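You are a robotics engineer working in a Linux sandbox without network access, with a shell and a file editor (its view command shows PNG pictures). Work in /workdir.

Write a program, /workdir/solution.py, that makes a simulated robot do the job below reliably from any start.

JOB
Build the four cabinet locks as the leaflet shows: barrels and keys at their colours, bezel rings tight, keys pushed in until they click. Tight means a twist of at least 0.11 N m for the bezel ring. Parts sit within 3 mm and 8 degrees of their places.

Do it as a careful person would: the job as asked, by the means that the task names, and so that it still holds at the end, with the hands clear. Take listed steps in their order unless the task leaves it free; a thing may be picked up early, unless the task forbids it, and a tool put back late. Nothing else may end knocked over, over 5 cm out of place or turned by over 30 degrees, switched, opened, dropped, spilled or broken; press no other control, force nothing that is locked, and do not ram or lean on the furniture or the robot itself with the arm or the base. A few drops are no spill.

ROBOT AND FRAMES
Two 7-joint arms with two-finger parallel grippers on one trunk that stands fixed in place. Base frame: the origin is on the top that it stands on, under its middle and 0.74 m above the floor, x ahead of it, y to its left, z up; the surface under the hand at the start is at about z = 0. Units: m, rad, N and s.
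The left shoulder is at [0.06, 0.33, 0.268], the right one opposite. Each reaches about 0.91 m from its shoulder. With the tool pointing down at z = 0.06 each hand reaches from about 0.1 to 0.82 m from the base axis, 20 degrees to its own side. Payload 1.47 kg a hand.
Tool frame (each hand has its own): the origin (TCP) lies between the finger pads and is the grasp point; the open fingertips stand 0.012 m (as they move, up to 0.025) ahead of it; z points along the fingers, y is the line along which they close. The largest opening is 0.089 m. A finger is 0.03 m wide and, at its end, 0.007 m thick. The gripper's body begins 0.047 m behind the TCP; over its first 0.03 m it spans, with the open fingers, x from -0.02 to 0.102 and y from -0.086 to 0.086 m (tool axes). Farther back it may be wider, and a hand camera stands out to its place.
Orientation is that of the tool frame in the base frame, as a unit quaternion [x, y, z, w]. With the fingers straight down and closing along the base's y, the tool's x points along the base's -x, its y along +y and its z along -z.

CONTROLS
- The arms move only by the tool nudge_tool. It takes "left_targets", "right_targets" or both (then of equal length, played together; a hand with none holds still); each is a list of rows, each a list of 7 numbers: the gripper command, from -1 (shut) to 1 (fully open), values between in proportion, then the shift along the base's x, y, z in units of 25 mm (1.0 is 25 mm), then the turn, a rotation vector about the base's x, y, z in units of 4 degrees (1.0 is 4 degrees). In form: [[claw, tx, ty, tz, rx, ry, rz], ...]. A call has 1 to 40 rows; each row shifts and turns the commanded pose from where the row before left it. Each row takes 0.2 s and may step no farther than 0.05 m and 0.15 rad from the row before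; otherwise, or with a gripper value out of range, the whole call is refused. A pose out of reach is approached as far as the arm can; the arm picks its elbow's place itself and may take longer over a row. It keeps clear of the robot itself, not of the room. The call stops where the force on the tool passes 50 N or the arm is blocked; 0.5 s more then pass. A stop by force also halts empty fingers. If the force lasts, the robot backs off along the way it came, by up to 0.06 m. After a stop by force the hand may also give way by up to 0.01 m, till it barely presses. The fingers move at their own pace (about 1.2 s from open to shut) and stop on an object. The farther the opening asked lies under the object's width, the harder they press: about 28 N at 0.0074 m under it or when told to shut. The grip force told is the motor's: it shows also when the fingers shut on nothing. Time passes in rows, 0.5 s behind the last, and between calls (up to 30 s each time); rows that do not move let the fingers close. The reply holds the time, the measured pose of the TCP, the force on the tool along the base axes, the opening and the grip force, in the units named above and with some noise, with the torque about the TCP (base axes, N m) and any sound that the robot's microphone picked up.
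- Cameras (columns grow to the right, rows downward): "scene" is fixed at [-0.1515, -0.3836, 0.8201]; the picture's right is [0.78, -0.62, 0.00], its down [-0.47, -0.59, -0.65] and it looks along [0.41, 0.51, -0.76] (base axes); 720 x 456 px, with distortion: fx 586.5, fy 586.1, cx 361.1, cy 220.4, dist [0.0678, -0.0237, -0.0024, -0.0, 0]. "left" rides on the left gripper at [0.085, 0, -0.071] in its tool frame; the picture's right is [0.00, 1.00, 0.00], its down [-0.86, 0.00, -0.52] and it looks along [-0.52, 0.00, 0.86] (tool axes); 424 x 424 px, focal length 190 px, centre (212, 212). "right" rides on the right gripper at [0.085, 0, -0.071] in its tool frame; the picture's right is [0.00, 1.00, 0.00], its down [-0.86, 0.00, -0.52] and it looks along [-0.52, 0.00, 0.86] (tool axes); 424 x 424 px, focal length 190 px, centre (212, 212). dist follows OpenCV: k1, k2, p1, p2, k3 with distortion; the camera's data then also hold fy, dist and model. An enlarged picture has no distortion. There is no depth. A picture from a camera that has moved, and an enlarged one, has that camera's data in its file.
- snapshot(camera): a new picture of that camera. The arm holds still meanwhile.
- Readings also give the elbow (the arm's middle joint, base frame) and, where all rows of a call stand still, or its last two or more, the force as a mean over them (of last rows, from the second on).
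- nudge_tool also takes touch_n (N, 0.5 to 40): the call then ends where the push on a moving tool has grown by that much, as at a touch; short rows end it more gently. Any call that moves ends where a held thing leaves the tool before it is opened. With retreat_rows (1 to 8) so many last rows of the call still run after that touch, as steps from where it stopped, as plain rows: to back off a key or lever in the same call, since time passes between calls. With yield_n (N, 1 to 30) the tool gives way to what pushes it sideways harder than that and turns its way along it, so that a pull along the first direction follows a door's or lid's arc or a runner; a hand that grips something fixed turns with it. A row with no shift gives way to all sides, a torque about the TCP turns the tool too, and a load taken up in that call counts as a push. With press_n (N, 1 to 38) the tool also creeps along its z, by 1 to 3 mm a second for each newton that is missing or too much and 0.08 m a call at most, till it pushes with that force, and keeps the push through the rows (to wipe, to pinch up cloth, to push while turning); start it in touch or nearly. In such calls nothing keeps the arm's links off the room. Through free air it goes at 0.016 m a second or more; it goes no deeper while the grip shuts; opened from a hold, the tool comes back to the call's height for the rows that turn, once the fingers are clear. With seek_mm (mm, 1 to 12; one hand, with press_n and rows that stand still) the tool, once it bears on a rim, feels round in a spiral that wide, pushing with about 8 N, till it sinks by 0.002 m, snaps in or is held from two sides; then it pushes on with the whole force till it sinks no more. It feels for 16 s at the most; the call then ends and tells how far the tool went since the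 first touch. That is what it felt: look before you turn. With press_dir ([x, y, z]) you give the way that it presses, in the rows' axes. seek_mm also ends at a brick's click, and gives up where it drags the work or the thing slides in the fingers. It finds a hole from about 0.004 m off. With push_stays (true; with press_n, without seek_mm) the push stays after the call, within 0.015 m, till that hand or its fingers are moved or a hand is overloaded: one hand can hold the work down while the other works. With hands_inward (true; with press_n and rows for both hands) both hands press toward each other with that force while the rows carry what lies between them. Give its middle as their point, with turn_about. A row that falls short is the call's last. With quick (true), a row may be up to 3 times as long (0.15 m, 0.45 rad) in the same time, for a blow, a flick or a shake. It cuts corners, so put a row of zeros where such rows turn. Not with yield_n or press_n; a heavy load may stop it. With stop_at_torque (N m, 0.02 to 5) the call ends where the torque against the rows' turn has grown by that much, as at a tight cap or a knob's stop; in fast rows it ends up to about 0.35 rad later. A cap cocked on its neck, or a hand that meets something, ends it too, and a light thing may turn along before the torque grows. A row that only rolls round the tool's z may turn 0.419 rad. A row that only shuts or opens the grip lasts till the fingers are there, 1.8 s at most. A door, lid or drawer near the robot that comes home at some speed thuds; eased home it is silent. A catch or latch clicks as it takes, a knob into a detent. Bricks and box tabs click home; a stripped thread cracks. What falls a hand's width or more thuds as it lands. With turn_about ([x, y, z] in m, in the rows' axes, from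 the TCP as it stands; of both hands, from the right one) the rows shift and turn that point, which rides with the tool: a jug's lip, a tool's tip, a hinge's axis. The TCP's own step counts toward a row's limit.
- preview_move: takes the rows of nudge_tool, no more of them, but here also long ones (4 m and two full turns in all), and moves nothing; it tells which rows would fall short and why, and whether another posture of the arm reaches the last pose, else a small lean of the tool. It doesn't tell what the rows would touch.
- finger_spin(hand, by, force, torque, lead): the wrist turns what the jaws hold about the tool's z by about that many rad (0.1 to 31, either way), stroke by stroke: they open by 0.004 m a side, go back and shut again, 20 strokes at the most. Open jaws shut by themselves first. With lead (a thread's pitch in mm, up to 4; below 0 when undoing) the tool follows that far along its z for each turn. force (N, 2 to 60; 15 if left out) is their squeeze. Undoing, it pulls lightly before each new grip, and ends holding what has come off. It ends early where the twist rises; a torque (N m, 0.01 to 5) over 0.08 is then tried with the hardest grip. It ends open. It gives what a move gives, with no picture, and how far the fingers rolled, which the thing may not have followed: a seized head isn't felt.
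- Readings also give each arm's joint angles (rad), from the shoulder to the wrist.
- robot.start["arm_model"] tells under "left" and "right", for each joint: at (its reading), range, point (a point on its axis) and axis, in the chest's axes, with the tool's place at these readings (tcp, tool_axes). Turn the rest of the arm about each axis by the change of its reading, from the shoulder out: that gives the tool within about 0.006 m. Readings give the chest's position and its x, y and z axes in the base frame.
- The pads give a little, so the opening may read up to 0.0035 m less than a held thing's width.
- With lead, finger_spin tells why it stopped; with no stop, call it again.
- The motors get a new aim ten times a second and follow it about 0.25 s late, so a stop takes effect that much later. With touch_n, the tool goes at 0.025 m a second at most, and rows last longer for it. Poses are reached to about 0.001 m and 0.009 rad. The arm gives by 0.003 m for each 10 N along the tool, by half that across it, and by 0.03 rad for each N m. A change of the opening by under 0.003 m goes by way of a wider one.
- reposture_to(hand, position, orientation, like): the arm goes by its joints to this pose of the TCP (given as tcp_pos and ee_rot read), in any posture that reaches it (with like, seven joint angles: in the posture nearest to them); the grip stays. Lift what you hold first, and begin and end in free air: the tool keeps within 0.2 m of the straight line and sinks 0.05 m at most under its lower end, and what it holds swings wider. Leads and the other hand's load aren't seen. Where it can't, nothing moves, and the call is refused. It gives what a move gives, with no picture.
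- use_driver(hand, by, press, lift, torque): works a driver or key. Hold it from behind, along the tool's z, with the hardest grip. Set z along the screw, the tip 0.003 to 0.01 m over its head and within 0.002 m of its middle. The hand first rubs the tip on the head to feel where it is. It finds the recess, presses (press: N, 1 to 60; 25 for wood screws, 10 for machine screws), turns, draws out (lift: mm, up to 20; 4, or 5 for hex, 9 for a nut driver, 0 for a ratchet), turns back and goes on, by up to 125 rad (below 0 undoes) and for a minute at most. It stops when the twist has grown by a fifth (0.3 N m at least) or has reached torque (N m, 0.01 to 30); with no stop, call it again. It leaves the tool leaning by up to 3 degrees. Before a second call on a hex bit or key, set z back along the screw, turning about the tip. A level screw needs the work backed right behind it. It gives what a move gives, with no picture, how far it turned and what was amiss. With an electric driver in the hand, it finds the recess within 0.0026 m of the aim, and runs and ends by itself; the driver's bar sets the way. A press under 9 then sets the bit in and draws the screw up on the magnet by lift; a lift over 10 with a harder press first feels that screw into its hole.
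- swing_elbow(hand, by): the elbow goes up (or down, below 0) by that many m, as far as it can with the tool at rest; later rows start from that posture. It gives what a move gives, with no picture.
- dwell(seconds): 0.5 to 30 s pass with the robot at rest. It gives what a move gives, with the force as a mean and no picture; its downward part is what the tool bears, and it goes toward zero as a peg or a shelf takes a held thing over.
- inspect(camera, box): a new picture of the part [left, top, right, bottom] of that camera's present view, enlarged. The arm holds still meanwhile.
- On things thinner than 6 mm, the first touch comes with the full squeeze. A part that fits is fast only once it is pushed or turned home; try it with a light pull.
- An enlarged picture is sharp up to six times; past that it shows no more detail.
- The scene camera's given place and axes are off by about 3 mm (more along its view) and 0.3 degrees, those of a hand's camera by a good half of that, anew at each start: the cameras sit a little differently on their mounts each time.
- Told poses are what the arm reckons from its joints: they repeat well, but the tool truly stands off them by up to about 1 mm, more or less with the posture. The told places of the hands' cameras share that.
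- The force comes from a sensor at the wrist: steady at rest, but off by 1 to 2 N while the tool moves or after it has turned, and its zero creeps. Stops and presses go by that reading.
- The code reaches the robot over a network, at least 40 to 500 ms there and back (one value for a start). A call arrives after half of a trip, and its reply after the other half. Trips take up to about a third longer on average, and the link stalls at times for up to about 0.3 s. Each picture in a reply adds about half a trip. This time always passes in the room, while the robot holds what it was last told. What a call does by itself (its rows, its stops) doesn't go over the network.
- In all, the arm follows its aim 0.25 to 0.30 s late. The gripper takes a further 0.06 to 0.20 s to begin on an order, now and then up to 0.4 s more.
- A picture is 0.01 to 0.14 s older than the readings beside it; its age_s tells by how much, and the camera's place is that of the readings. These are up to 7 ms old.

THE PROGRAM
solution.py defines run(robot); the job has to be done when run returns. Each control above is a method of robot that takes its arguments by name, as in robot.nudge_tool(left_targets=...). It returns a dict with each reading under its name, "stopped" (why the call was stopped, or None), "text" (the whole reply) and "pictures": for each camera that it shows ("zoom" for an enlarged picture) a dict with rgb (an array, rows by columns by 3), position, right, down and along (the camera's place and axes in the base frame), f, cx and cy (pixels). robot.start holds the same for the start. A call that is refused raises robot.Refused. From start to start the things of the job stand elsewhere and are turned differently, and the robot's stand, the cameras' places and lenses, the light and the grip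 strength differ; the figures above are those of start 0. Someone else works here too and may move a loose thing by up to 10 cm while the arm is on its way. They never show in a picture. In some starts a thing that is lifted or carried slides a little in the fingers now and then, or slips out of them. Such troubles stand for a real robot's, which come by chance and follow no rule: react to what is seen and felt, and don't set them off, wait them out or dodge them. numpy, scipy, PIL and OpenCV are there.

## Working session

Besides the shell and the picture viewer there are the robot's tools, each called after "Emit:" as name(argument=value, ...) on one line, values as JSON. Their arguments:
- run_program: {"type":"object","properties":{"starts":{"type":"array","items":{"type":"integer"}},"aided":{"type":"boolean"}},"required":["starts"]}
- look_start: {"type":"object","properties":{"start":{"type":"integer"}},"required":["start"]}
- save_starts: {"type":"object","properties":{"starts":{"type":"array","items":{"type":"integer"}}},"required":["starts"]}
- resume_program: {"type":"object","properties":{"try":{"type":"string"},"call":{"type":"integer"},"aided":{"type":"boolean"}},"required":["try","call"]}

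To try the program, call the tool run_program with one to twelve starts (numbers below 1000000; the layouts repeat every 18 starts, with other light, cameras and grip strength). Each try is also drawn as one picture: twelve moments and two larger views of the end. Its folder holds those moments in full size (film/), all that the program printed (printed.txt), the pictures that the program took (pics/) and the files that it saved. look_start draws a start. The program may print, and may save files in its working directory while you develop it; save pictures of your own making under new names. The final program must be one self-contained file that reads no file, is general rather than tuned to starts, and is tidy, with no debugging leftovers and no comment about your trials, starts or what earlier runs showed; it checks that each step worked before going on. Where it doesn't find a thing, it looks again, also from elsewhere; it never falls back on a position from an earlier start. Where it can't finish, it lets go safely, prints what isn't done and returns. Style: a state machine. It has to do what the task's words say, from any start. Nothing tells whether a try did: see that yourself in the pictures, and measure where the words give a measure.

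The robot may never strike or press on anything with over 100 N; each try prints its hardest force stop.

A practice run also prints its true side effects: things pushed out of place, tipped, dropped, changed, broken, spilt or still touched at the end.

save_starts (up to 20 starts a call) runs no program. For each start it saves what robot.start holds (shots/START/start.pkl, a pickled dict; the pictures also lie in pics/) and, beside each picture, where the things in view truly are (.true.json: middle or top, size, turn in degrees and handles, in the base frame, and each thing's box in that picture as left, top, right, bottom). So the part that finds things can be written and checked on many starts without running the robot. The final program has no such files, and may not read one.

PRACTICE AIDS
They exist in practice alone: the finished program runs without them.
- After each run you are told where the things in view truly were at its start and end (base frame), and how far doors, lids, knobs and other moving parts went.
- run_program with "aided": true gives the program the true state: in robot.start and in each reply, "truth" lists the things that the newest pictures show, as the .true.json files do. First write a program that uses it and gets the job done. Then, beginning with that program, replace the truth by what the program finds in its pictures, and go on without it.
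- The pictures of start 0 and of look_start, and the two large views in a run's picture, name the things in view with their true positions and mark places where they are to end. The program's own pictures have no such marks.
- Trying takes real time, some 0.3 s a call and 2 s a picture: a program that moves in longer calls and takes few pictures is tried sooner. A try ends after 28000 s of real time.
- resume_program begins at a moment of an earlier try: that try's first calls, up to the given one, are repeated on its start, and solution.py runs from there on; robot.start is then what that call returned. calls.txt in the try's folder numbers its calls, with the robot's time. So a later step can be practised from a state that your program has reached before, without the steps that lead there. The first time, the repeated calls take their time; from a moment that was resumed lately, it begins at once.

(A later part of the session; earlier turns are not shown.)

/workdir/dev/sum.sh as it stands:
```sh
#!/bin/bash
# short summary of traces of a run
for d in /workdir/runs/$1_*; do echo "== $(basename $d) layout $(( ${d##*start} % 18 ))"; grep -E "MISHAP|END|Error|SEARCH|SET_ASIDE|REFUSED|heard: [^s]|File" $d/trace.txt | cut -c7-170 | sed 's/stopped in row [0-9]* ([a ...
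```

Emit:
run_program(starts=[72,74,76,77,79,80,81,84,87])

```text
start 72: the program ran to its end; ended at 1182 s after 542 calls; force stops 0; side effects: none; picture: runs/013_start72/film.png
truly, at the start (base frame, m): lock housing middle [0.098, 0.161, 0.018], turned 153.0 degrees; red barrel middle [0.432, -0.04, 0.017], turned 6.0 degrees; lock housing middle [0.128, 0.055, 0.018], turned -35.0 degrees; yellow barrel middle [0.267, -0.17, 0.025], turned -22.0 degrees; lock housing middle [0.302, 0.39, 0.018], turned 40.0 degrees; green barrel middle [0.475, 0.038, 0.017], turned -180.0 degrees; lock housing middle [0.466, 0.094, 0.018], turned 85.0 degrees; blue barrel middle [0.311, -0.059, 0.027], turned 39.0 degrees; bezel ring middle [0.216, 0.306, 0.015], turned -115.0 degrees; red key middle [0.299, -0.216, 0.033], turned -90.0 degrees; bezel ring middle [0.329, 0.27, 0.015], turned 171.0 degrees; yellow key middle [0.407, -0.216, 0.033], turned -90.0 degrees; bezel ring middle [0.352, 0.147, 0.012], turned -161.0 degrees; green key middle [0.245, -0.216, 0.033], turned -90.0 degrees; bezel ring middle [0.396, 0.301, 0.015], turned 33.0 degrees; blue key middle [0.353, -0.216, 0.033], turned -90.0 degrees
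truly, at the end (base frame, m): lock housing middle [0.296, 0.02, 0.028], turned 87.0 degrees; red barrel middle [0.296, 0.133, 0.032], turned 89.0 degrees; lock housing middle [0.296, 0.077, 0.028], turned -93.0 degrees; yellow barrel middle [0.296, 0.077, 0.032], turned 91.0 degrees; lock housing middle [0.296, -0.036, 0.028], turned 86.0 degrees; green barrel middle [0.296, 0.021, 0.032], turned -94.0 degrees; lock housing middle [0.296, 0.133, 0.028], turned 88.0 degrees; blue barrel middle [0.296, -0.036, 0.032], turned 87.0 degrees; bezel ring middle [0.296, 0.02, 0.045], turned -167.0 degrees; red key middle [0.296, 0.133, 0.049], turned -90.0 degrees; bezel ring middle [0.296, 0.077, 0.045], turned 138.0 degrees; yellow key middle [0.296, 0.077, 0.049], turned -89.0 degrees; bezel ring middle [0.296, 0.133, 0.045], turned 136.0 degrees; green key middle [0.296, 0.021, 0.049], turned -93.0 degrees; bezel ring middle [0.296, -0.036, 0.045], turned -23.0 degrees; blue key middle [0.296, -0.036, 0.049], turned -90.0 degrees

start 74: the program ran to its end; ended at 2414 s after 1107 calls; force stops 0; side effects: none; picture: runs/013_start74/film.png
truly, at the start (base frame, m): lock housing middle [0.357, 0.109, 0.018], turned -5.0 degrees; red barrel middle [0.336, -0.085, 0.017], turned 74.0 degrees; lock housing middle [0.153, 0.163, 0.018], turned 21.0 degrees; yellow barrel middle [0.21, -0.124, 0.025], turned 106.0 degrees; lock housing middle [0.328, 0.002, 0.013], turned 90.0 degrees; green barrel middle [0.384, -0.078, 0.017], turned -57.0 degrees; lock housing middle [0.127, -0.01, 0.018], turned 48.0 degrees; blue barrel middle [0.249, -0.157, 0.025], turned -90.0 degrees; bezel ring middle [0.065, 0.134, 0.007], turned 144.0 degrees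; red key middle [0.249, -0.216, 0.033], turned -90.0 degrees; bezel ring middle [0.329, 0.248, 0.015], turned -40.0 degrees; yellow key middle [0.357, -0.216, 0.033], turned -90.0 degrees; bezel ring middle [0.272, 0.384, 0.007], turned 122.0 degrees; green key middle [0.195, -0.216, 0.033], turned -90.0 degrees; bezel ring middle [0.388, 0.306, 0.015], turned 160.0 degrees; blue key middle [0.303, -0.216, 0.033], turned -90.0 degrees
truly, at the end (base frame, m): lock housing middle [0.246, 0.076, 0.028], turned -94.0 degrees; red barrel middle [0.246, 0.132, 0.032], turned 94.0 degrees; lock housing middle [0.246, 0.132, 0.028], turned -92.0 degrees; yellow barrel middle [0.246, 0.077, 0.032], turned 86.0 degrees; lock housing middle [0.321, 0.14, 0.014], turned -91.0 degrees; green barrel middle [0.246, 0.021, 0.032], turned 92.0 degrees; lock housing middle [0.246, 0.02, 0.028], turned 87.0 degrees; bezel ring middle [0.246, 0.076, 0.045], turned -24.0 degrees; red key middle [0.247, 0.132, 0.049], turned -86.0 degrees; bezel ring middle [0.246, 0.132, 0.045], turned -82.0 degrees; yellow key middle [0.247, 0.077, 0.049], turned -94.0 degrees; bezel ring middle [0.272, 0.384, 0.007], turned 122.0 degrees; green key middle [0.246, 0.021, 0.049], turned -89.0 degrees; bezel ring middle [0.246, 0.02, 0.045], turned 106.0 degrees; blue key middle [0.303, -0.216, 0.033], turned -90.0 degrees; grease tin middle [0.276, -0.695, 0.01], turned -90.0 degrees
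Not done: the blue lock lacks its housing, barrel, bezel ring, key (the housing was not found).

start 76: the program ran to its end; ended at 991 s after 746 calls; force stops 0; side effects: cl bezel is still touched; picture: runs/013_start76/film.png
truly, at the start (base frame, m): lock housing middle [0.189, -0.053, 0.018], turned -32.0 degrees; red barrel middle [0.376, -0.108, 0.017], turned -1.0 degrees; lock housing middle [0.423, 0.122, 0.018], turned 125.0 degrees; yellow barrel middle [0.129, -0.086, 0.017], turned -110.0 degrees; lock housing middle [0.113, 0.147, 0.018], turned 145.0 degrees; green barrel middle [0.467, -0.23, 0.007], turned -74.0 degrees; lock housing middle [0.126, 0.045, 0.018], turned -96.0 degrees; blue barrel middle [0.336, -0.211, 0.025], turned 47.0 degrees; bezel ring middle [0.202, 0.212, 0.011], turned 93.0 degrees; red key middle [0.299, -0.266, 0.033], turned -90.0 degrees; bezel ring middle [0.309, 0.21, 0.015], turned -39.0 degrees; yellow key middle [0.407, -0.266, 0.033], turned -90.0 degrees; bezel ring middle [0.353, 0.263, 0.015], turned -90.0 degrees; green key middle [0.245, -0.266, 0.033], turned -90.0 degrees; bezel ring middle [0.373, 0.214, 0.015], turned 36.0 degrees; blue key middle [0.353, -0.266, 0.033], turned -90.0 degrees
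truly, at the end (base frame, m): lock housing middle [0.296, 0.082, 0.028], turned -94.0 degrees; red barrel middle [0.296, 0.081, 0.032], turned 92.0 degrees; lock housing middle [0.296, 0.026, 0.028], turned 86.0 degrees; yellow barrel middle [0.296, 0.026, 0.032], turned -94.0 degrees; lock housing middle [0.296, -0.085, 0.028], turned 93.0 degrees; green barrel middle [0.296, -0.03, 0.032], turned -87.0 degrees; lock housing middle [0.296, -0.03, 0.028], turned -88.0 degrees; blue barrel middle [0.296, -0.085, 0.032], turned 94.0 degrees; bezel ring middle [0.178, 0.213, 0.128], turned 93.0 degrees; red key middle [0.299, -0.266, 0.033], turned -90.0 degrees; bezel ring middle [0.296, 0.082, 0.045], turned -57.0 degrees; yellow key middle [0.407, -0.266, 0.033], turned -90.0 degrees; bezel ring middle [0.353, 0.263, 0.015], turned -90.0 degrees; green key middle [0.245, -0.266, 0.033], turned -90.0 degrees; bezel ring middle [0.296, 0.026, 0.045], turned -76.0 degrees; blue key middle [0.353, -0.266, 0.033], turned -90.0 degrees
CRASH

start 77: the program ran to its end; ended at 1701 s after 697 calls; force stops 0; side effects: none; picture: runs/013_start77/film.png
truly, at the start (base frame, m): lock housing middle [0.239, -0.07, 0.018], turned -46.0 degrees; red barrel middle [0.197, -0.157, 0.017], turned -70.0 degrees; lock housing middle [0.456, 0.317, 0.018], turned -37.0 degrees; yellow barrel middle [0.238, -0.237, 0.025], turned -25.0 degrees; lock housing middle [0.4, -0.009, 0.018], turned -168.0 degrees; green barrel middle [0.41, -0.187, 0.017], turned -160.0 degrees; lock housing middle [0.107, 0.195, 0.018], turned -161.0 degrees; blue barrel middle [0.309, -0.107, 0.027], turned 114.0 degrees; bezel ring middle [0.25, 0.241, 0.015], turned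 80.0 degrees; red key middle [0.299, -0.316, 0.033], turned -90.0 degrees; bezel ring middle [0.351, 0.327, 0.007], turned 168.0 degrees; yellow key middle [0.407, -0.316, 0.033], turned -90.0 degrees; bezel ring middle [0.327, 0.177, 0.015], turned -70.0 degrees; green key middle [0.245, -0.316, 0.033], turned -90.0 degrees; bezel ring middle [0.559, 0.159, 0.007], turned -9.0 degrees; blue key middle [0.353, -0.316, 0.033], turned -90.0 degrees
truly, at the end (base frame, m): lock housing middle [0.296, 0.033, 0.028], turned -94.0 degrees; lock housing middle [0.296, -0.136, 0.028], turned -93.0 degrees; lock housing middle [0.296, -0.024, 0.028], turned -94.0 degrees; green barrel middle [0.296, -0.079, 0.032], turned 89.0 degrees; lock housing middle [0.296, -0.08, 0.028], turned -94.0 degrees; blue barrel middle [0.296, -0.136, 0.032], turned 87.0 degrees; bezel ring middle [0.296, -0.024, 0.045], turned 53.0 degrees; red key middle [0.296, 0.033, 0.049], turned -93.0 degrees; bezel ring middle [0.296, -0.136, 0.045], turned 62.0 degrees; yellow key middle [0.407, -0.316, 0.033], turned -90.0 degrees; bezel ring middle [0.296, 0.033, 0.045], turned -102.0 degrees; bezel ring middle [0.296, -0.08, 0.045], turned -52.0 degrees; blue key middle [0.353, -0.316, 0.033], turned -90.0 degrees
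CRASH

start 79: the program ran to its end; ended at 1365 s after 608 calls; force stops 0; side effects: none; picture: runs/013_start79/film.png
truly, at the start (base frame, m): lock housing middle [0.448, -0.049, 0.018], turned -100.0 degrees; red barrel middle [0.32, -0.223, 0.027], turned -154.0 degrees; lock housing middle [0.076, -0.071, 0.018], turned -90.0 degrees; yellow barrel middle [0.245, -0.331, 0.025], turned -150.0 degrees; lock housing middle [0.485, 0.169, 0.018], turned -128.0 degrees; green barrel middle [0.456, -0.311, 0.017], turned -171.0 degrees; lock housing middle [0.296, -0.102, 0.028], turned 51.0 degrees; blue barrel middle [0.368, -0.202, 0.017], turned 80.0 degrees; bezel ring middle [0.209, 0.198, 0.011], turned -4.0 degrees; red key middle [0.299, -0.366, 0.033], turned -90.0 degrees; bezel ring middle [0.269, 0.166, 0.015], turned 97.0 degrees; yellow key middle [0.407, -0.366, 0.033], turned -90.0 degrees; bezel ring middle [0.38, -0.003, 0.007], turned 89.0 degrees; green key middle [0.245, -0.366, 0.033], turned -90.0 degrees; bezel ring middle [0.45, 0.014, 0.007], turned 101.0 degrees; blue key middle [0.353, -0.366, 0.033], turned -90.0 degrees
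truly, at the end (base frame, m): lock housing middle [0.296, -0.074, 0.028], turned -94.0 degrees; red barrel middle [0.296, -0.018, 0.032], turned 88.0 degrees; lock housing middle [0.296, -0.13, 0.028], turned -93.0 degrees; yellow barrel middle [0.296, -0.074, 0.032], turned -94.0 degrees; lock housing middle [0.296, -0.186, 0.028], turned -94.0 degrees; green barrel middle [0.296, -0.13, 0.032], turned 89.0 degrees; lock housing middle [0.296, -0.018, 0.028], turned -93.0 degrees; blue barrel middle [0.296, -0.186, 0.032], turned 91.0 degrees; bezel ring middle [0.296, -0.186, 0.045], turned 170.0 degrees; red key middle [0.297, -0.018, 0.049], turned -92.0 degrees; bezel ring middle [0.296, -0.13, 0.045], turned 67.0 degrees; yellow key middle [0.296, -0.074, 0.049], turned -94.0 degrees; bezel ring middle [0.296, -0.018, 0.045], turned 63.0 degrees; green key middle [0.297, -0.13, 0.049], turned -91.0 degrees; bezel ring middle [0.296, -0.074, 0.045], turned 82.0 degrees; blue key middle [0.296, -0.186, 0.049], turned -88.0 degrees

start 80: the program ran to its end; ended at 1017 s after 515 calls; force stops 0; side effects: none; picture: runs/013_start80/film.png
truly, at the start (base frame, m): lock housing middle [0.367, 0.102, 0.018], turned 98.0 degrees; red barrel middle [0.293, -0.142, 0.025], turned 86.0 degrees; lock housing middle [0.148, 0.159, 0.018], turned -90.0 degrees; lock housing middle [0.193, -0.087, 0.018], turned -86.0 degrees; green barrel middle [0.332, -0.16, 0.025], turned -152.0 degrees; lock housing middle [0.304, -0.028, 0.018], turned -109.0 degrees; blue barrel middle [0.228, -0.178, 0.025], turned 157.0 degrees; red key middle [0.249, -0.216, 0.033], turned -90.0 degrees; bezel ring middle [0.226, 0.237, 0.015], turned 117.0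 degrees; yellow key middle [0.357, -0.216, 0.033], turned -90.0 degrees; bezel ring middle [0.254, 0.296, 0.015], turned 56.0 degrees; green key middle [0.195, -0.216, 0.033], turned -90.0 degrees; bezel ring middle [0.383, 0.221, 0.012], turned -29.0 degrees; blue key middle [0.303, -0.216, 0.033], turned -90.0 degrees; cabinet lock leaflet middle [0.568, 0.104, 0.133], turned -92.0 degrees
truly, at the end (base frame, m): lock housing middle [0.246, -0.036, 0.028], turned 90.0 degrees; red barrel middle [0.246, 0.133, 0.032], turned 89.0 degrees; lock housing middle [0.246, 0.02, 0.028], turned -93.0 degrees; yellow barrel middle [0.246, 0.076, 0.032], turned -91.0 degrees; lock housing middle [0.246, 0.076, 0.028], turned -94.0 degrees; green barrel middle [0.246, 0.02, 0.032], turned -93.0 degrees; lock housing middle [0.246, 0.132, 0.028], turned -93.0 degrees; blue barrel middle [0.246, -0.036, 0.032], turned 93.0 degrees; bezel ring middle [0.139, 0.388, 0.007], turned -115.0 degrees; red key middle [0.249, -0.216, 0.033], turned -90.0 degrees; bezel ring middle [0.246, 0.132, 0.045], turned 115.0 degrees; yellow key middle [0.357, -0.216, 0.033], turned -90.0 degrees; bezel ring middle [0.246, 0.02, 0.045], turned 10.0 degrees; green key middle [0.195, -0.216, 0.033], turned -90.0 degrees; bezel ring middle [0.246, 0.076, 0.045], turned -83.0 degrees; blue key middle [0.303, -0.216, 0.033], turned -90.0 degrees
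CRASH

start 81: the program ran to its end; ended at 2047 s after 1058 calls; force stops 0; side effects: none; picture: runs/013_start81/film.png
truly, at the start (base frame, m): lock housing middle [0.538, 0.143, 0.018], turned 154.0 degrees; red barrel middle [0.353, -0.257, 0.025], turned -90.0 degrees; lock housing middle [0.263, 0.09, 0.015], turned -136.0 degrees; yellow barrel middle [0.19, -0.09, 0.017], turned -21.0 degrees; lock housing middle [0.206, 0.053, 0.018], turned 175.0 degrees; green barrel middle [0.368, -0.202, 0.017], turned -179.0 degrees; lock housing middle [0.148, 0.043, 0.018], turned 150.0 degrees; blue barrel middle [0.196, -0.124, 0.017], turned -102.0 degrees; bezel ring middle [0.157, 0.225, 0.007], turned 50.0 degrees; red key middle [0.299, -0.316, 0.033], turned -90.0 degrees; bezel ring middle [0.264, 0.315, 0.007], turned -24.0 degrees; yellow key middle [0.407, -0.316, 0.033], turned -90.0 degrees; bezel ring middle [0.274, 0.191, 0.015], turned -140.0 degrees; green key middle [0.245, -0.316, 0.033], turned -90.0 degrees; bezel ring middle [0.339, 0.301, 0.007], turned 94.0 degrees; blue key middle [0.353, -0.316, 0.033], turned -90.0 degrees
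truly, at the end (base frame, m): lock housing middle [0.296, -0.08, 0.028], turned 89.0 degrees; red barrel middle [0.296, 0.032, 0.032], turned -86.0 degrees; lock housing middle [0.296, 0.032, 0.028], turned 90.0 degrees; yellow barrel middle [0.296, -0.025, 0.032], turned -87.0 degrees; lock housing middle [0.248, 0.096, 0.018], turned 106.0 degrees; green barrel middle [0.296, -0.08, 0.032], turned -86.0 degrees; lock housing middle [0.296, -0.024, 0.028], turned 90.0 degrees; blue barrel middle [0.196, -0.124, 0.017], turned -102.0 degrees; bezel ring middle [0.157, 0.225, 0.007], turned 50.0 degrees; red key middle [0.299, -0.316, 0.033], turned -90.0 degrees; bezel ring middle [0.264, 0.315, 0.007], turned -24.0 degrees; yellow key middle [0.407, -0.316, 0.033], turned -90.0 degrees; bezel ring middle [0.274, 0.191, 0.015], turned -140.0 degrees; green key middle [0.245, -0.316, 0.033], turned -90.0 degrees; bezel ring middle [0.339, 0.301, 0.007], turned 94.0 degrees; blue key middle [0.353, -0.316, 0.033], turned -90.0 degrees
CRASH

start 84: the program ran to its end; ended at 731 s after 353 calls; force stops 0; side effects: none; picture: runs/013_start84/film.png
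truly, at the start (base frame, m): lock housing middle [0.354, 0.036, 0.018], turned 55.0 degrees; red barrel middle [0.336, -0.214, 0.025], turned -134.0 degrees; lock housing middle [0.078, 0.015, 0.018], turned 111.0 degrees; yellow barrel middle [0.219, -0.121, 0.017], turned 106.0 degrees; lock housing middle [0.078, 0.217, 0.018], turned -147.0 degrees; green barrel middle [0.373, -0.203, 0.025], turned -14.0 degrees; lock housing middle [0.153, -0.034, 0.018], turned -42.0 degrees; blue barrel middle [0.318, -0.152, 0.007], turned 0.0 degrees; bezel ring middle [0.14, 0.1, 0.007], turned -26.0 degrees; red key middle [0.299, -0.266, 0.033], turned -90.0 degrees; bezel ring middle [0.395, 0.246, 0.015], turned 116.0 degrees; yellow key middle [0.407, -0.266, 0.033], turned -90.0 degrees; bezel ring middle [0.422, 0.103, 0.007], turned 134.0 degrees; green key middle [0.245, -0.266, 0.033], turned -90.0 degrees; bezel ring middle [0.416, 0.186, 0.015], turned 14.0 degrees; blue key middle [0.353, -0.266, 0.033], turned -90.0 degrees
truly, at the end (base frame, m): lock housing middle [0.296, 0.082, 0.028], turned 91.0 degrees; red barrel middle [0.336, -0.214, 0.025], turned -134.0 degrees; lock housing middle [0.296, -0.029, 0.028], turned 89.0 degrees; yellow barrel middle [0.219, -0.121, 0.017], turned 106.0 degrees; lock housing middle [0.145, 0.253, 0.014], turned 152.0 degrees; green barrel middle [0.373, -0.203, 0.025], turned -14.0 degrees; lock housing middle [0.296, 0.026, 0.028], turned -91.0 degrees; blue barrel middle [0.318, -0.152, 0.007], turned 0.0 degrees; bezel ring middle [0.14, 0.1, 0.007], turned -26.0 degrees; red key middle [0.299, -0.266, 0.033], turned -90.0 degrees; bezel ring middle [0.395, 0.246, 0.015], turned 116.0 degrees; yellow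 key middle [0.407, -0.266, 0.033], turned -90.0 degrees; bezel ring middle [0.422, 0.103, 0.007], turned 134.0 degrees; green key middle [0.245, -0.266, 0.033], turned -90.0 degrees; bezel ring middle [0.416, 0.186, 0.015], turned 14.0 degrees; blue key middle [0.353, -0.266, 0.033], turned -90.0 degrees
CRASH

start 87: the program ran to its end; ended at 730 s after 660 calls; force stops 0; side effects: cl bezel is still touched; picture: runs/013_start87/film.png
truly, at the start (base frame, m): lock housing middle [0.341, 0.12, 0.018], turned 43.0 degrees; red barrel middle [0.353, -0.104, 0.017], turned -171.0 degrees; lock housing middle [0.308, 0.371, 0.018], turned 176.0 degrees; yellow barrel middle [0.083, -0.217, 0.017], turned 42.0 degrees; lock housing middle [0.021, 0.224, 0.018], turned -111.0 degrees; green barrel middle [0.405, -0.161, 0.017], turned 164.0 degrees; lock housing middle [0.351, 0.059, 0.018], turned 67.0 degrees; blue barrel middle [0.271, -0.211, 0.025], turned -63.0 degrees; bezel ring middle [0.148, 0.183, 0.011], turned -63.0 degrees; red key middle [0.249, -0.266, 0.033], turned -90.0 degrees; bezel ring middle [0.211, 0.207, 0.015], turned 67.0 degrees; yellow key middle [0.357, -0.266, 0.033], turned -90.0 degrees; bezel ring middle [0.43, 0.302, 0.007], turned -22.0 degrees; green key middle [0.195, -0.266, 0.033], turned -90.0 degrees; bezel ring middle [0.375, 0.304, 0.012], turned -20.0 degrees; blue key middle [0.303, -0.266, 0.033], turned -90.0 degrees
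truly, at the end (base frame, m): lock housing middle [0.246, 0.083, 0.028], turned 86.0 degrees; red barrel middle [0.246, 0.083, 0.032], turned 93.0 degrees; lock housing middle [0.246, -0.086, 0.028], turned 92.0 degrees; yellow barrel middle [0.246, 0.026, 0.032], turned 93.0 degrees; lock housing middle [0.246, -0.029, 0.028], turned -91.0 degrees; green barrel middle [0.247, -0.03, 0.032], turned -87.0 degrees; lock housing middle [0.246, 0.026, 0.028], turned -90.0 degrees; blue barrel middle [0.246, -0.086, 0.032], turned -90.0 degrees; bezel ring middle [0.136, 0.175, 0.121], turned -63.0 degrees; red key middle [0.249, -0.266, 0.033], turned -90.0 degrees; bezel ring middle [0.246, 0.083, 0.045], turned 59.0 degrees; yellow key middle [0.357, -0.266, 0.033], turned -90.0 degrees; bezel ring middle [0.43, 0.302, 0.007], turned -22.0 degrees; green key middle [0.195, -0.266, 0.033], turned -90.0 degrees; bezel ring middle [0.375, 0.304, 0.012], turned -20.0 degrees; blue key middle [0.303, -0.266, 0.033], turned -90.0 degrees
CRASH
```

```bash
cd /workdir; dev/sum.sh 013 | grep -v "File\|CRASH\|RuntimeErr" | cut -c1-140
```

```text
== 013_start72 layout 0
    9   REFUSED reposture_to it found no way there; nothing moved
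  357 SET_ASIDE #193 blue blue barrel
  374 SEARCH #204 blue blue barrel
 1181 END mishaps 0 cpu 103 MB 262 [4, 4, 4, 4]
== 013_start74 layout 2
    9   REFUSED reposture_to it found no way there; nothing moved
  328 SET_ASIDE #139 red housing
  330   REFUSED reposture_to it found no way there; nothing moved
  351 SEARCH #153 red housing
  896 SEARCH #426 blue housing
  918   REFUSED reposture_to it found no way there; nothing moved
 1293   REFUSED reposture_to it found no way there; nothing moved
 1330 SEARCH #623 blue housing
 1732   REFUSED reposture_to it found no way there; nothing moved
 1926 MISHAP the red lock does not look as it was left
 1931 MISHAP the red lock does not look as it was left
 1933 SET_ASIDE #943 red bezel ring
 1936   REFUSED reposture_to it found no way there; nothing moved
 1954 SEARCH #957 red bezel ring
 2413 END mishaps 2 cpu 987 MB 270 [4, 4, 4, 0]
Not done: the blue lock lacks its housing, barrel, bezel ring, key (the housing was not found).
== 013_start76 layout 4
  372 SET_ASIDE #212 blue housing
  389 SEARCH #223 blue housing
  521 SET_ASIDE #323 green green barrel
  540 SEARCH #334 green green barrel
  552 SET_ASIDE #343 green green barrel
  554   REFUSED reposture_to it found no way there; nothing moved
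  556   REFUSED reposture_to it found no way there; nothing moved
  556   REFUSED reposture_to it found no way there; nothing moved
  556   REFUSED reposture_to it found no way there; nothing moved
  556   REFUSED reposture_to it found no way there; nothing moved
  556   REFUSED reposture_to it found no way there; nothing moved
  556   REFUSED reposture_to it found no way there; nothing moved
  556   REFUSED reposture_to it found no way there; nothing moved
  576 SEARCH #365 green green barrel
  773 MISHAP the fingers missed the bezel ring
  781 SEARCH #458 yellow bezel ring
  916 MISHAP the fingers met something above the bezel ring
  932 SEARCH #503 green bezel ring
  950   REFUSED reposture_to it found no way there; nothing moved
  950   REFUSED reposture_to it found no way there; nothing moved
  950   REFUSED reposture_to it found no way there; nothing moved
  950   REFUSED reposture_to it found no way there; nothing moved
  950   REFUSED reposture_to it found no way there; nothing moved
  950   REFUSED reposture_to it found no way there; nothing moved
  950   REFUSED reposture_to it found no way there; nothing moved
  950   REFUSED reposture_to it found no way there; nothing moved
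  950   REFUSED reposture_to it found no way there; nothing moved
  950   REFUSED reposture_to it found no way there; nothing moved
  950   REFUSED reposture_to it found no way there; nothing moved
  950   REFUSED reposture_to it found no way there; nothing moved
  950   REFUSED reposture_to it found no way there; nothing moved
  950   REFUSED reposture_to it found no way there; nothing moved
  950   REFUSED reposture_to it found no way there; nothing moved
  950   REFUSED reposture_to it found no way there; nothing moved
  950   REFUSED reposture_to it found no way there; nothing moved
  950   REFUSED reposture_to it found no way there; nothing moved
  950   REFUSED reposture_to it found no way there; nothing moved
  950   REFUSED reposture_to it found no way there; nothing moved
  950   REFUSED reposture_to it found no way there; nothing moved
  950   REFUSED reposture_to it found no way there; nothing moved
  950   REFUSED reposture_to it found no way there; nothing moved
  950   REFUSED reposture_to it found no way there; nothing moved
  950   REFUSED reposture_to it found no way there; nothing moved
  950 SET_ASIDE #537 green bezel ring
  950   REFUSED reposture_to it found no way there; nothing moved
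  950   REFUSED reposture_to it found no way there; nothing moved
  950   REFUSED reposture_to it found no way there; nothing moved
  950   REFUSED reposture_to it found no way there; nothing moved
  950   REFUSED reposture_to it found no way there; nothing moved
  950   REFUSED reposture_to it found no way there; nothing moved
  950   REFUSED reposture_to it found no way there; nothing moved
  950   REFUSED reposture_to it found no way there; nothing moved
  950   REFUSED reposture_to it found no way there; nothing moved
  950   REFUSED reposture_to it found no way there; nothing moved
  950   REFUSED reposture_to it found no way there; nothing moved
  950   REFUSED reposture_to it found no way there; nothing moved
  950   REFUSED reposture_to it found no way there; nothing moved
  950   REFUSED reposture_to it found no way there; nothing moved
  950   REFUSED reposture_to it found no way there; nothing moved
  950   REFUSED reposture_to it found no way there; nothing moved
  950   REFUSED reposture_to it found no way there; nothing moved
  950   REFUSED reposture_to it found no way there; nothing moved
  950   REFUSED reposture_to it found no way there; nothing moved
  950   REFUSED reposture_to it found no way there; nothing moved
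  950   REFUSED reposture_to it found no way there; nothing moved
  950   REFUSED reposture_to it found no way there; nothing moved
  950   REFUSED reposture_to it found no way there; nothing moved
  950   REFUSED reposture_to it found no way there; nothing moved
  950   REFUSED reposture_to it found no way there; nothing moved
  950 MISHAP no hand can reach a free spot
  961 SET_ASIDE #564 green bezel ring
  961   REFUSED reposture_to it found no way there; nothing moved
  961   REFUSED reposture_to it found no way there; nothing moved
  961   REFUSED reposture_to it found no way there; nothing moved
  961   REFUSED reposture_to it found no way there; nothing moved
  961   REFUSED reposture_to it found no way there; nothing moved
  961   REFUSED reposture_to it found no way there; nothing moved
  961   REFUSED reposture_to it found no way there; nothing moved
  961   REFUSED reposture_to it found no way there; nothing moved
  961   REFUSED reposture_to it found no way there; nothing moved
  961   REFUSED reposture_to it found no way there; nothing moved
  961   REFUSED reposture_to it found no way there; nothing moved
  961   REFUSED reposture_to it found no way there; nothing moved
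  961   REFUSED reposture_to it found no way there; nothing moved
  961   REFUSED reposture_to it found no way there; nothing moved
  961   REFUSED reposture_to it found no way there; nothing moved
  961   REFUSED reposture_to it found no way there; nothing moved
  961   REFUSED reposture_to it found no way there; nothing moved
  961   REFUSED reposture_to it found no way there; nothing moved
  961   REFUSED reposture_to it found no way there; nothing moved
  961   REFUSED reposture_to it found no way there; nothing moved
  961   REFUSED reposture_to it found no way there; nothing moved
  961   REFUSED reposture_to it found no way there; nothing moved
  961   REFUSED reposture_to it found no way there; nothing moved
  961   REFUSED reposture_to it found no way there; nothing moved
  961   REFUSED reposture_to it found no way there; nothing moved
  961 MISHAP no hand can reach a free spot
  961   REFUSED reposture_to it found no way there; nothing moved
  961   REFUSED reposture_to it found no way there; nothing moved
  961   REFUSED reposture_to it found no way there; nothing moved
  961   REFUSED reposture_to it found no way there; nothing moved
  961   REFUSED reposture_to it found no way there; nothing moved
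  961   REFUSED reposture_to it found no way there; nothing moved
  961   REFUSED reposture_to it found no way there; nothing moved
  961   REFUSED reposture_to it found no way there; nothing moved
  961   REFUSED reposture_to it found no way there; nothing moved
  961   REFUSED reposture_to it found no way there; nothing moved
  961   REFUSED reposture_to it found no way there; nothing moved
  961   REFUSED reposture_to it found no way there; nothing moved
  961   REFUSED reposture_to it found no way there; nothing moved
  961   REFUSED reposture_to it found no way there; nothing moved
  961   REFUSED reposture_to it found no way there; nothing moved
  961   REFUSED reposture_to it found no way there; nothing moved
  961   REFUSED reposture_to it found no way there; nothing moved
  961   REFUSED reposture_to it found no way there; nothing moved
  961   REFUSED reposture_to it found no way there; nothing moved
  961   REFUSED reposture_to it found no way there; nothing moved
  961   REFUSED reposture_to it found no way there; nothing moved
  961   REFUSED reposture_to it found no way there; nothing moved
  961   REFUSED reposture_to it found no way there; nothing moved
  961   REFUSED reposture_to it found no way there; nothing moved
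  961   REFUSED reposture_to it found no way there; nothing moved
  961 SET_ASIDE #616 green bezel ring
  961   REFUSED reposture_to it found no way there; nothing moved
  961   REFUSED reposture_to it found no way there; nothing moved
  961   REFUSED reposture_to it found no way there; nothing moved
  961   REFUSED reposture_to it found no way there; nothing moved
  961   REFUSED reposture_to it found no way there; nothing moved
  961   REFUSED reposture_to it found no way there; nothing moved
  961   REFUSED reposture_to it found no way there; nothing moved
  961   REFUSED reposture_to it found no way there; nothing moved
  961   REFUSED reposture_to it found no way there; nothing moved
  961   REFUSED reposture_to it found no way there; nothing moved
  961   REFUSED reposture_to it found no way there; nothing moved
  961   REFUSED reposture_to it found no way there; nothing moved
  961   REFUSED reposture_to it found no way there; nothing moved
  961   REFUSED reposture_to it found no way there; nothing moved
  961   REFUSED reposture_to it found no way there; nothing moved
  961   REFUSED reposture_to it found no way there; nothing moved
  961   REFUSED reposture_to it found no way there; nothing moved
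  961   REFUSED reposture_to it found no way there; nothing moved
  961   REFUSED reposture_to it found no way there; nothing moved
  961   REFUSED reposture_to it found no way there; nothing moved
  961   REFUSED reposture_to it found no way there; nothing moved
  961   REFUSED reposture_to it found no way there; nothing moved
  961   REFUSED reposture_to it found no way there; nothing moved
  961   REFUSED reposture_to it found no way there; nothing moved
  961   REFUSED reposture_to it found no way there; nothing moved
  961 MISHAP no hand can reach a free spot
  961 SET_ASIDE #642 green bezel ring
  961   REFUSED reposture_to it found no way there; nothing moved
  961   REFUSED reposture_to it found no way there; nothing moved
  961   REFUSED reposture_to it found no way there; nothing moved
  961   REFUSED reposture_to it found no way there; nothing moved
  961   REFUSED reposture_to it found no way there; nothing moved
  961   REFUSED reposture_to it found no way there; nothing moved
  961   REFUSED reposture_to it found no way there; nothing moved
  961   REFUSED reposture_to it found no way there; nothing moved
  961   REFUSED reposture_to it found no way there; nothing moved
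  961   REFUSED reposture_to it found no way there; nothing moved
  961   REFUSED reposture_to it found no way there; nothing moved
  961   REFUSED reposture_to it found no way there; nothing moved
  961   REFUSED reposture_to it found no way there; nothing moved
  961   REFUSED reposture_to it found no way there; nothing moved
  961   REFUSED reposture_to it found no way there; nothing moved
  961   REFUSED reposture_to it found no way there; nothing moved
  961   REFUSED reposture_to it found no way there; nothing moved
  961   REFUSED reposture_to it found no way there; nothing moved
  961   REFUSED reposture_to it found no way there; nothing moved
  961   REFUSED reposture_to it found no way there; nothing moved
  961   REFUSED reposture_to it found no way there; nothing moved
  961   REFUSED reposture_to it found no way there; nothing moved
  961   REFUSED reposture_to it found no way there; nothing moved
  961   REFUSED reposture_to it found no way there; nothing moved
  961   REFUSED reposture_to it found no way there; nothing moved
  961 MISHAP no hand can reach a free spot
  961   REFUSED reposture_to it found no way there; nothing moved
  961   REFUSED reposture_to it found no way there; nothing moved
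  961   REFUSED reposture_to it found no way there; nothing moved
  961   REFUSED reposture_to it found no way there; nothing moved
  961   REFUSED reposture_to it found no way there; nothing moved
  961   REFUSED reposture_to it found no way there; nothing moved
  961   REFUSED reposture_to it found no way there; nothing moved
  961   REFUSED reposture_to it found no way there; nothing moved
  961   REFUSED reposture_to it found no way there; nothing moved
  961   REFUSED reposture_to it found no way there; nothing moved
  961   REFUSED reposture_to it found no way there; nothing moved
  961   REFUSED reposture_to it found no way there; nothing moved
  961   REFUSED reposture_to it found no way there; nothing moved
  961   REFUSED reposture_to it found no way there; nothing moved
  961   REFUSED reposture_to it found no way there; nothing moved
  961   REFUSED reposture_to it found no way there; nothing moved
  961   REFUSED reposture_to it found no way there; nothing moved
  961   REFUSED reposture_to it found no way there; nothing moved
  961   REFUSED reposture_to it found no way there; nothing moved
  961   REFUSED reposture_to it found no way there; nothing moved
  961   REFUSED reposture_to it found no way there; nothing moved
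  961   REFUSED reposture_to it found no way there; nothing moved
  961   REFUSED reposture_to it found no way there; nothing moved
  961   REFUSED reposture_to it found no way there; nothing moved
  961   REFUSED reposture_to it found no way there; nothing moved
  961 SET_ASIDE #694 green bezel ring
  961   REFUSED reposture_to it found no way there; nothing moved
  961   REFUSED reposture_to it found no way there; nothing moved
  961   REFUSED reposture_to it found no way there; nothing moved
  961   REFUSED reposture_to it found no way there; nothing moved
  961   REFUSED reposture_to it found no way there; nothing moved
  961   REFUSED reposture_to it found no way there; nothing moved
  961   REFUSED reposture_to it found no way there; nothing moved
  961   REFUSED reposture_to it found no way there; nothing moved
  961   REFUSED reposture_to it found no way there; nothing moved
  961   REFUSED reposture_to it found no way there; nothing moved
  961   REFUSED reposture_to it found no way there; nothing moved
  961   REFUSED reposture_to it found no way there; nothing moved
  961   REFUSED reposture_to it found no way there; nothing moved
  961   REFUSED reposture_to it found no way there; nothing moved
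  961   REFUSED reposture_to it found no way there; nothing moved
  961   REFUSED reposture_to it found no way there; nothing moved
< truncated lines 243-549 >
...ing moved
  689   REFUSED reposture_to it found no way there; nothing moved
  689   REFUSED reposture_to it found no way there; nothing moved
  689   REFUSED reposture_to it found no way there; nothing moved
  689   REFUSED reposture_to it found no way there; nothing moved
  689   REFUSED reposture_to it found no way there; nothing moved
  689   REFUSED reposture_to it found no way there; nothing moved
  689   REFUSED reposture_to it found no way there; nothing moved
  689   REFUSED reposture_to it found no way there; nothing moved
  689   REFUSED reposture_to it found no way there; nothing moved
  689   REFUSED reposture_to it found no way there; nothing moved
  689   REFUSED reposture_to it found no way there; nothing moved
  689   REFUSED reposture_to it found no way there; nothing moved
  689   REFUSED reposture_to it found no way there; nothing moved
  689   REFUSED reposture_to it found no way there; nothing moved
  689 SET_ASIDE #452 yellow bezel ring
  689   REFUSED reposture_to it found no way there; nothing moved
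  689   REFUSED reposture_to it found no way there; nothing moved
  689   REFUSED reposture_to it found no way there; nothing moved
  689   REFUSED reposture_to it found no way there; nothing moved
  689   REFUSED reposture_to it found no way there; nothing moved
  689   REFUSED reposture_to it found no way there; nothing moved
  689   REFUSED reposture_to it found no way there; nothing moved
  689   REFUSED reposture_to it found no way there; nothing moved
  689   REFUSED reposture_to it found no way there; nothing moved
  689   REFUSED reposture_to it found no way there; nothing moved
  689   REFUSED reposture_to it found no way there; nothing moved
  689   REFUSED reposture_to it found no way there; nothing moved
  689   REFUSED reposture_to it found no way there; nothing moved
  689   REFUSED reposture_to it found no way there; nothing moved
  689   REFUSED reposture_to it found no way there; nothing moved
  689   REFUSED reposture_to it found no way there; nothing moved
  689   REFUSED reposture_to it found no way there; nothing moved
  689   REFUSED reposture_to it found no way there; nothing moved
  689   REFUSED reposture_to it found no way there; nothing moved
  689   REFUSED reposture_to it found no way there; nothing moved
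  689   REFUSED reposture_to it found no way there; nothing moved
  689   REFUSED reposture_to it found no way there; nothing moved
  689   REFUSED reposture_to it found no way there; nothing moved
  689   REFUSED reposture_to it found no way there; nothing moved
  689   REFUSED reposture_to it found no way there; nothing moved
  689 MISHAP no hand can reach a free spot
  689 SET_ASIDE #478 yellow bezel ring
  689   REFUSED reposture_to it found no way there; nothing moved
  689   REFUSED reposture_to it found no way there; nothing moved
  689   REFUSED reposture_to it found no way there; nothing moved
  689   REFUSED reposture_to it found no way there; nothing moved
  689   REFUSED reposture_to it found no way there; nothing moved
  689   REFUSED reposture_to it found no way there; nothing moved
  689   REFUSED reposture_to it found no way there; nothing moved
  689   REFUSED reposture_to it found no way there; nothing moved
  689   REFUSED reposture_to it found no way there; nothing moved
  689   REFUSED reposture_to it found no way there; nothing moved
  689   REFUSED reposture_to it found no way there; nothing moved
  689   REFUSED reposture_to it found no way there; nothing moved
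  689   REFUSED reposture_to it found no way there; nothing moved
  689   REFUSED reposture_to it found no way there; nothing moved
  689   REFUSED reposture_to it found no way there; nothing moved
  689   REFUSED reposture_to it found no way there; nothing moved
  689   REFUSED reposture_to it found no way there; nothing moved
  689   REFUSED reposture_to it found no way there; nothing moved
  689   REFUSED reposture_to it found no way there; nothing moved
  689   REFUSED reposture_to it found no way there; nothing moved
  689   REFUSED reposture_to it found no way there; nothing moved
  689   REFUSED reposture_to it found no way there; nothing moved
  689   REFUSED reposture_to it found no way there; nothing moved
  689   REFUSED reposture_to it found no way there; nothing moved
  689   REFUSED reposture_to it found no way there; nothing moved
  689 MISHAP no hand can reach a free spot
  689   REFUSED reposture_to it found no way there; nothing moved
  689   REFUSED reposture_to it found no way there; nothing moved
  689   REFUSED reposture_to it found no way there; nothing moved
  689   REFUSED reposture_to it found no way there; nothing moved
  689   REFUSED reposture_to it found no way there; nothing moved
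  689   REFUSED reposture_to it found no way there; nothing moved
  689   REFUSED reposture_to it found no way there; nothing moved
  689   REFUSED reposture_to it found no way there; nothing moved
  689   REFUSED reposture_to it found no way there; nothing moved
  689   REFUSED reposture_to it found no way there; nothing moved
  689   REFUSED reposture_to it found no way there; nothing moved
  689   REFUSED reposture_to it found no way there; nothing moved
  689   REFUSED reposture_to it found no way there; nothing moved
  689   REFUSED reposture_to it found no way there; nothing moved
  689   REFUSED reposture_to it found no way there; nothing moved
  689   REFUSED reposture_to it found no way there; nothing moved
  689   REFUSED reposture_to it found no way there; nothing moved
  689   REFUSED reposture_to it found no way there; nothing moved
  689   REFUSED reposture_to it found no way there; nothing moved
  689   REFUSED reposture_to it found no way there; nothing moved
  689   REFUSED reposture_to it found no way there; nothing moved
  689   REFUSED reposture_to it found no way there; nothing moved
  689   REFUSED reposture_to it found no way there; nothing moved
  689   REFUSED reposture_to it found no way there; nothing moved
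  689   REFUSED reposture_to it found no way there; nothing moved
  689 SET_ASIDE #530 yellow bezel ring
  689   REFUSED reposture_to it found no way there; nothing moved
  689   REFUSED reposture_to it found no way there; nothing moved
  689   REFUSED reposture_to it found no way there; nothing moved
  689   REFUSED reposture_to it found no way there; nothing moved
  689   REFUSED reposture_to it found no way there; nothing moved
  689   REFUSED reposture_to it found no way there; nothing moved
  689   REFUSED reposture_to it found no way there; nothing moved
  689   REFUSED reposture_to it found no way there; nothing moved
  689   REFUSED reposture_to it found no way there; nothing moved
  689   REFUSED reposture_to it found no way there; nothing moved
  689   REFUSED reposture_to it found no way there; nothing moved
  689   REFUSED reposture_to it found no way there; nothing moved
  689   REFUSED reposture_to it found no way there; nothing moved
  689   REFUSED reposture_to it found no way there; nothing moved
  689   REFUSED reposture_to it found no way there; nothing moved
  689   REFUSED reposture_to it found no way there; nothing moved
  689   REFUSED reposture_to it found no way there; nothing moved
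  689   REFUSED reposture_to it found no way there; nothing moved
  689   REFUSED reposture_to it found no way there; nothing moved
  689   REFUSED reposture_to it found no way there; nothing moved
  689   REFUSED reposture_to it found no way there; nothing moved
  689   REFUSED reposture_to it found no way there; nothing moved
  689   REFUSED reposture_to it found no way there; nothing moved
  689   REFUSED reposture_to it found no way there; nothing moved
  689   REFUSED reposture_to it found no way there; nothing moved
  689 MISHAP no hand can reach a free spot
  689 SET_ASIDE #556 yellow bezel ring
  689   REFUSED reposture_to it found no way there; nothing moved
  689   REFUSED reposture_to it found no way there; nothing moved
  689   REFUSED reposture_to it found no way there; nothing moved
  689   REFUSED reposture_to it found no way there; nothing moved
  689   REFUSED reposture_to it found no way there; nothing moved
  689   REFUSED reposture_to it found no way there; nothing moved
  689   REFUSED reposture_to it found no way there; nothing moved
  689   REFUSED reposture_to it found no way there; nothing moved
  689   REFUSED reposture_to it found no way there; nothing moved
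  689   REFUSED reposture_to it found no way there; nothing moved
  689   REFUSED reposture_to it found no way there; nothing moved
  689   REFUSED reposture_to it found no way there; nothing moved
  689   REFUSED reposture_to it found no way there; nothing moved
  689   REFUSED reposture_to it found no way there; nothing moved
  689   REFUSED reposture_to it found no way there; nothing moved
  689   REFUSED reposture_to it found no way there; nothing moved
  689   REFUSED reposture_to it found no way there; nothing moved
  689   REFUSED reposture_to it found no way there; nothing moved
  689   REFUSED reposture_to it found no way there; nothing moved
  689   REFUSED reposture_to it found no way there; nothing moved
  689   REFUSED reposture_to it found no way there; nothing moved
  689   REFUSED reposture_to it found no way there; nothing moved
  689   REFUSED reposture_to it found no way there; nothing moved
  689   REFUSED reposture_to it found no way there; nothing moved
  689   REFUSED reposture_to it found no way there; nothing moved
  689 MISHAP no hand can reach a free spot
  689   REFUSED reposture_to it found no way there; nothing moved
  689   REFUSED reposture_to it found no way there; nothing moved
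  689   REFUSED reposture_to it found no way there; nothing moved
  689   REFUSED reposture_to it found no way there; nothing moved
  689   REFUSED reposture_to it found no way there; nothing moved
  689   REFUSED reposture_to it found no way there; nothing moved
  689   REFUSED reposture_to it found no way there; nothing moved
  689   REFUSED reposture_to it found no way there; nothing moved
  689   REFUSED reposture_to it found no way there; nothing moved
  689   REFUSED reposture_to it found no way there; nothing moved
  689   REFUSED reposture_to it found no way there; nothing moved
  689   REFUSED reposture_to it found no way there; nothing moved
  689   REFUSED reposture_to it found no way there; nothing moved
  689   REFUSED reposture_to it found no way there; nothing moved
  689   REFUSED reposture_to it found no way there; nothing moved
  689   REFUSED reposture_to it found no way there; nothing moved
  689   REFUSED reposture_to it found no way there; nothing moved
  689   REFUSED reposture_to it found no way there; nothing moved
  689   REFUSED reposture_to it found no way there; nothing moved
  689   REFUSED reposture_to it found no way there; nothing moved
  689   REFUSED reposture_to it found no way there; nothing moved
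  689   REFUSED reposture_to it found no way there; nothing moved
  689   REFUSED reposture_to it found no way there; nothing moved
  689   REFUSED reposture_to it found no way there; nothing moved
  689   REFUSED reposture_to it found no way there; nothing moved
  689 SET_ASIDE #608 yellow bezel ring
  689   REFUSED reposture_to it found no way there; nothing moved
  689   REFUSED reposture_to it found no way there; nothing moved
  689   REFUSED reposture_to it found no way there; nothing moved
  689   REFUSED reposture_to it found no way there; nothing moved
  689   REFUSED reposture_to it found no way there; nothing moved
  689   REFUSED reposture_to it found no way there; nothing moved
  689   REFUSED reposture_to it found no way there; nothing moved
  689   REFUSED reposture_to it found no way there; nothing moved
  689   REFUSED reposture_to it found no way there; nothing moved
  689   REFUSED reposture_to it found no way there; nothing moved
  689   REFUSED reposture_to it found no way there; nothing moved
  689   REFUSED reposture_to it found no way there; nothing moved
  689   REFUSED reposture_to it found no way there; nothing moved
  689   REFUSED reposture_to it found no way there; nothing moved
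  689   REFUSED reposture_to it found no way there; nothing moved
  689   REFUSED reposture_to it found no way there; nothing moved
  689   REFUSED reposture_to it found no way there; nothing moved
  689   REFUSED reposture_to it found no way there; nothing moved
  689   REFUSED reposture_to it found no way there; nothing moved
  689   REFUSED reposture_to it found no way there; nothing moved
  689   REFUSED reposture_to it found no way there; nothing moved
  689   REFUSED reposture_to it found no way there; nothing moved
  689   REFUSED reposture_to it found no way there; nothing moved
  689   REFUSED reposture_to it found no way there; nothing moved
  689   REFUSED reposture_to it found no way there; nothing moved
  689 MISHAP no hand can reach a free spot
  689 SET_ASIDE #634 yellow bezel ring
  689   REFUSED reposture_to it found no way there; nothing moved
  689   REFUSED reposture_to it found no way there; nothing moved
  689   REFUSED reposture_to it found no way there; nothing moved
  689   REFUSED reposture_to it found no way there; nothing moved
  689   REFUSED reposture_to it found no way there; nothing moved
  689   REFUSED reposture_to it found no way there; nothing moved
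  689   REFUSED reposture_to it found no way there; nothing moved
  689   REFUSED reposture_to it found no way there; nothing moved
  689   REFUSED reposture_to it found no way there; nothing moved
  689   REFUSED reposture_to it found no way there; nothing moved
  689   REFUSED reposture_to it found no way there; nothing moved
  689   REFUSED reposture_to it found no way there; nothing moved
  689   REFUSED reposture_to it found no way there; nothing moved
  689   REFUSED reposture_to it found no way there; nothing moved
  689   REFUSED reposture_to it found no way there; nothing moved
  689   REFUSED reposture_to it found no way there; nothing moved
  689   REFUSED reposture_to it found no way there; nothing moved
  689   REFUSED reposture_to it found no way there; nothing moved
  689   REFUSED reposture_to it found no way there; nothing moved
  689   REFUSED reposture_to it found no way there; nothing moved
  689   REFUSED reposture_to it found no way there; nothing moved
  689   REFUSED reposture_to it found no way there; nothing moved
  689   REFUSED reposture_to it found no way there; nothing moved
  689   REFUSED reposture_to it found no way there; nothing moved
  689   REFUSED reposture_to it found no way there; nothing moved
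  689 MISHAP no hand can reach a free spot
 "solution.py", line 1545, in run
 "solution.py", line 1939, in g
 "solution.py", line 1631, in set_aside
 "solution.py", line 1780, in reach
 "solution.py", line 1945, in run
 "solution.py", line 1547, in run
 "solution.py", line 1906, in g
 "solution.py", line 1925, in mis
eError: too many mishaps
  689 END mishaps 8 cpu 121 MB 260 [3, 2, 2, 2]
```

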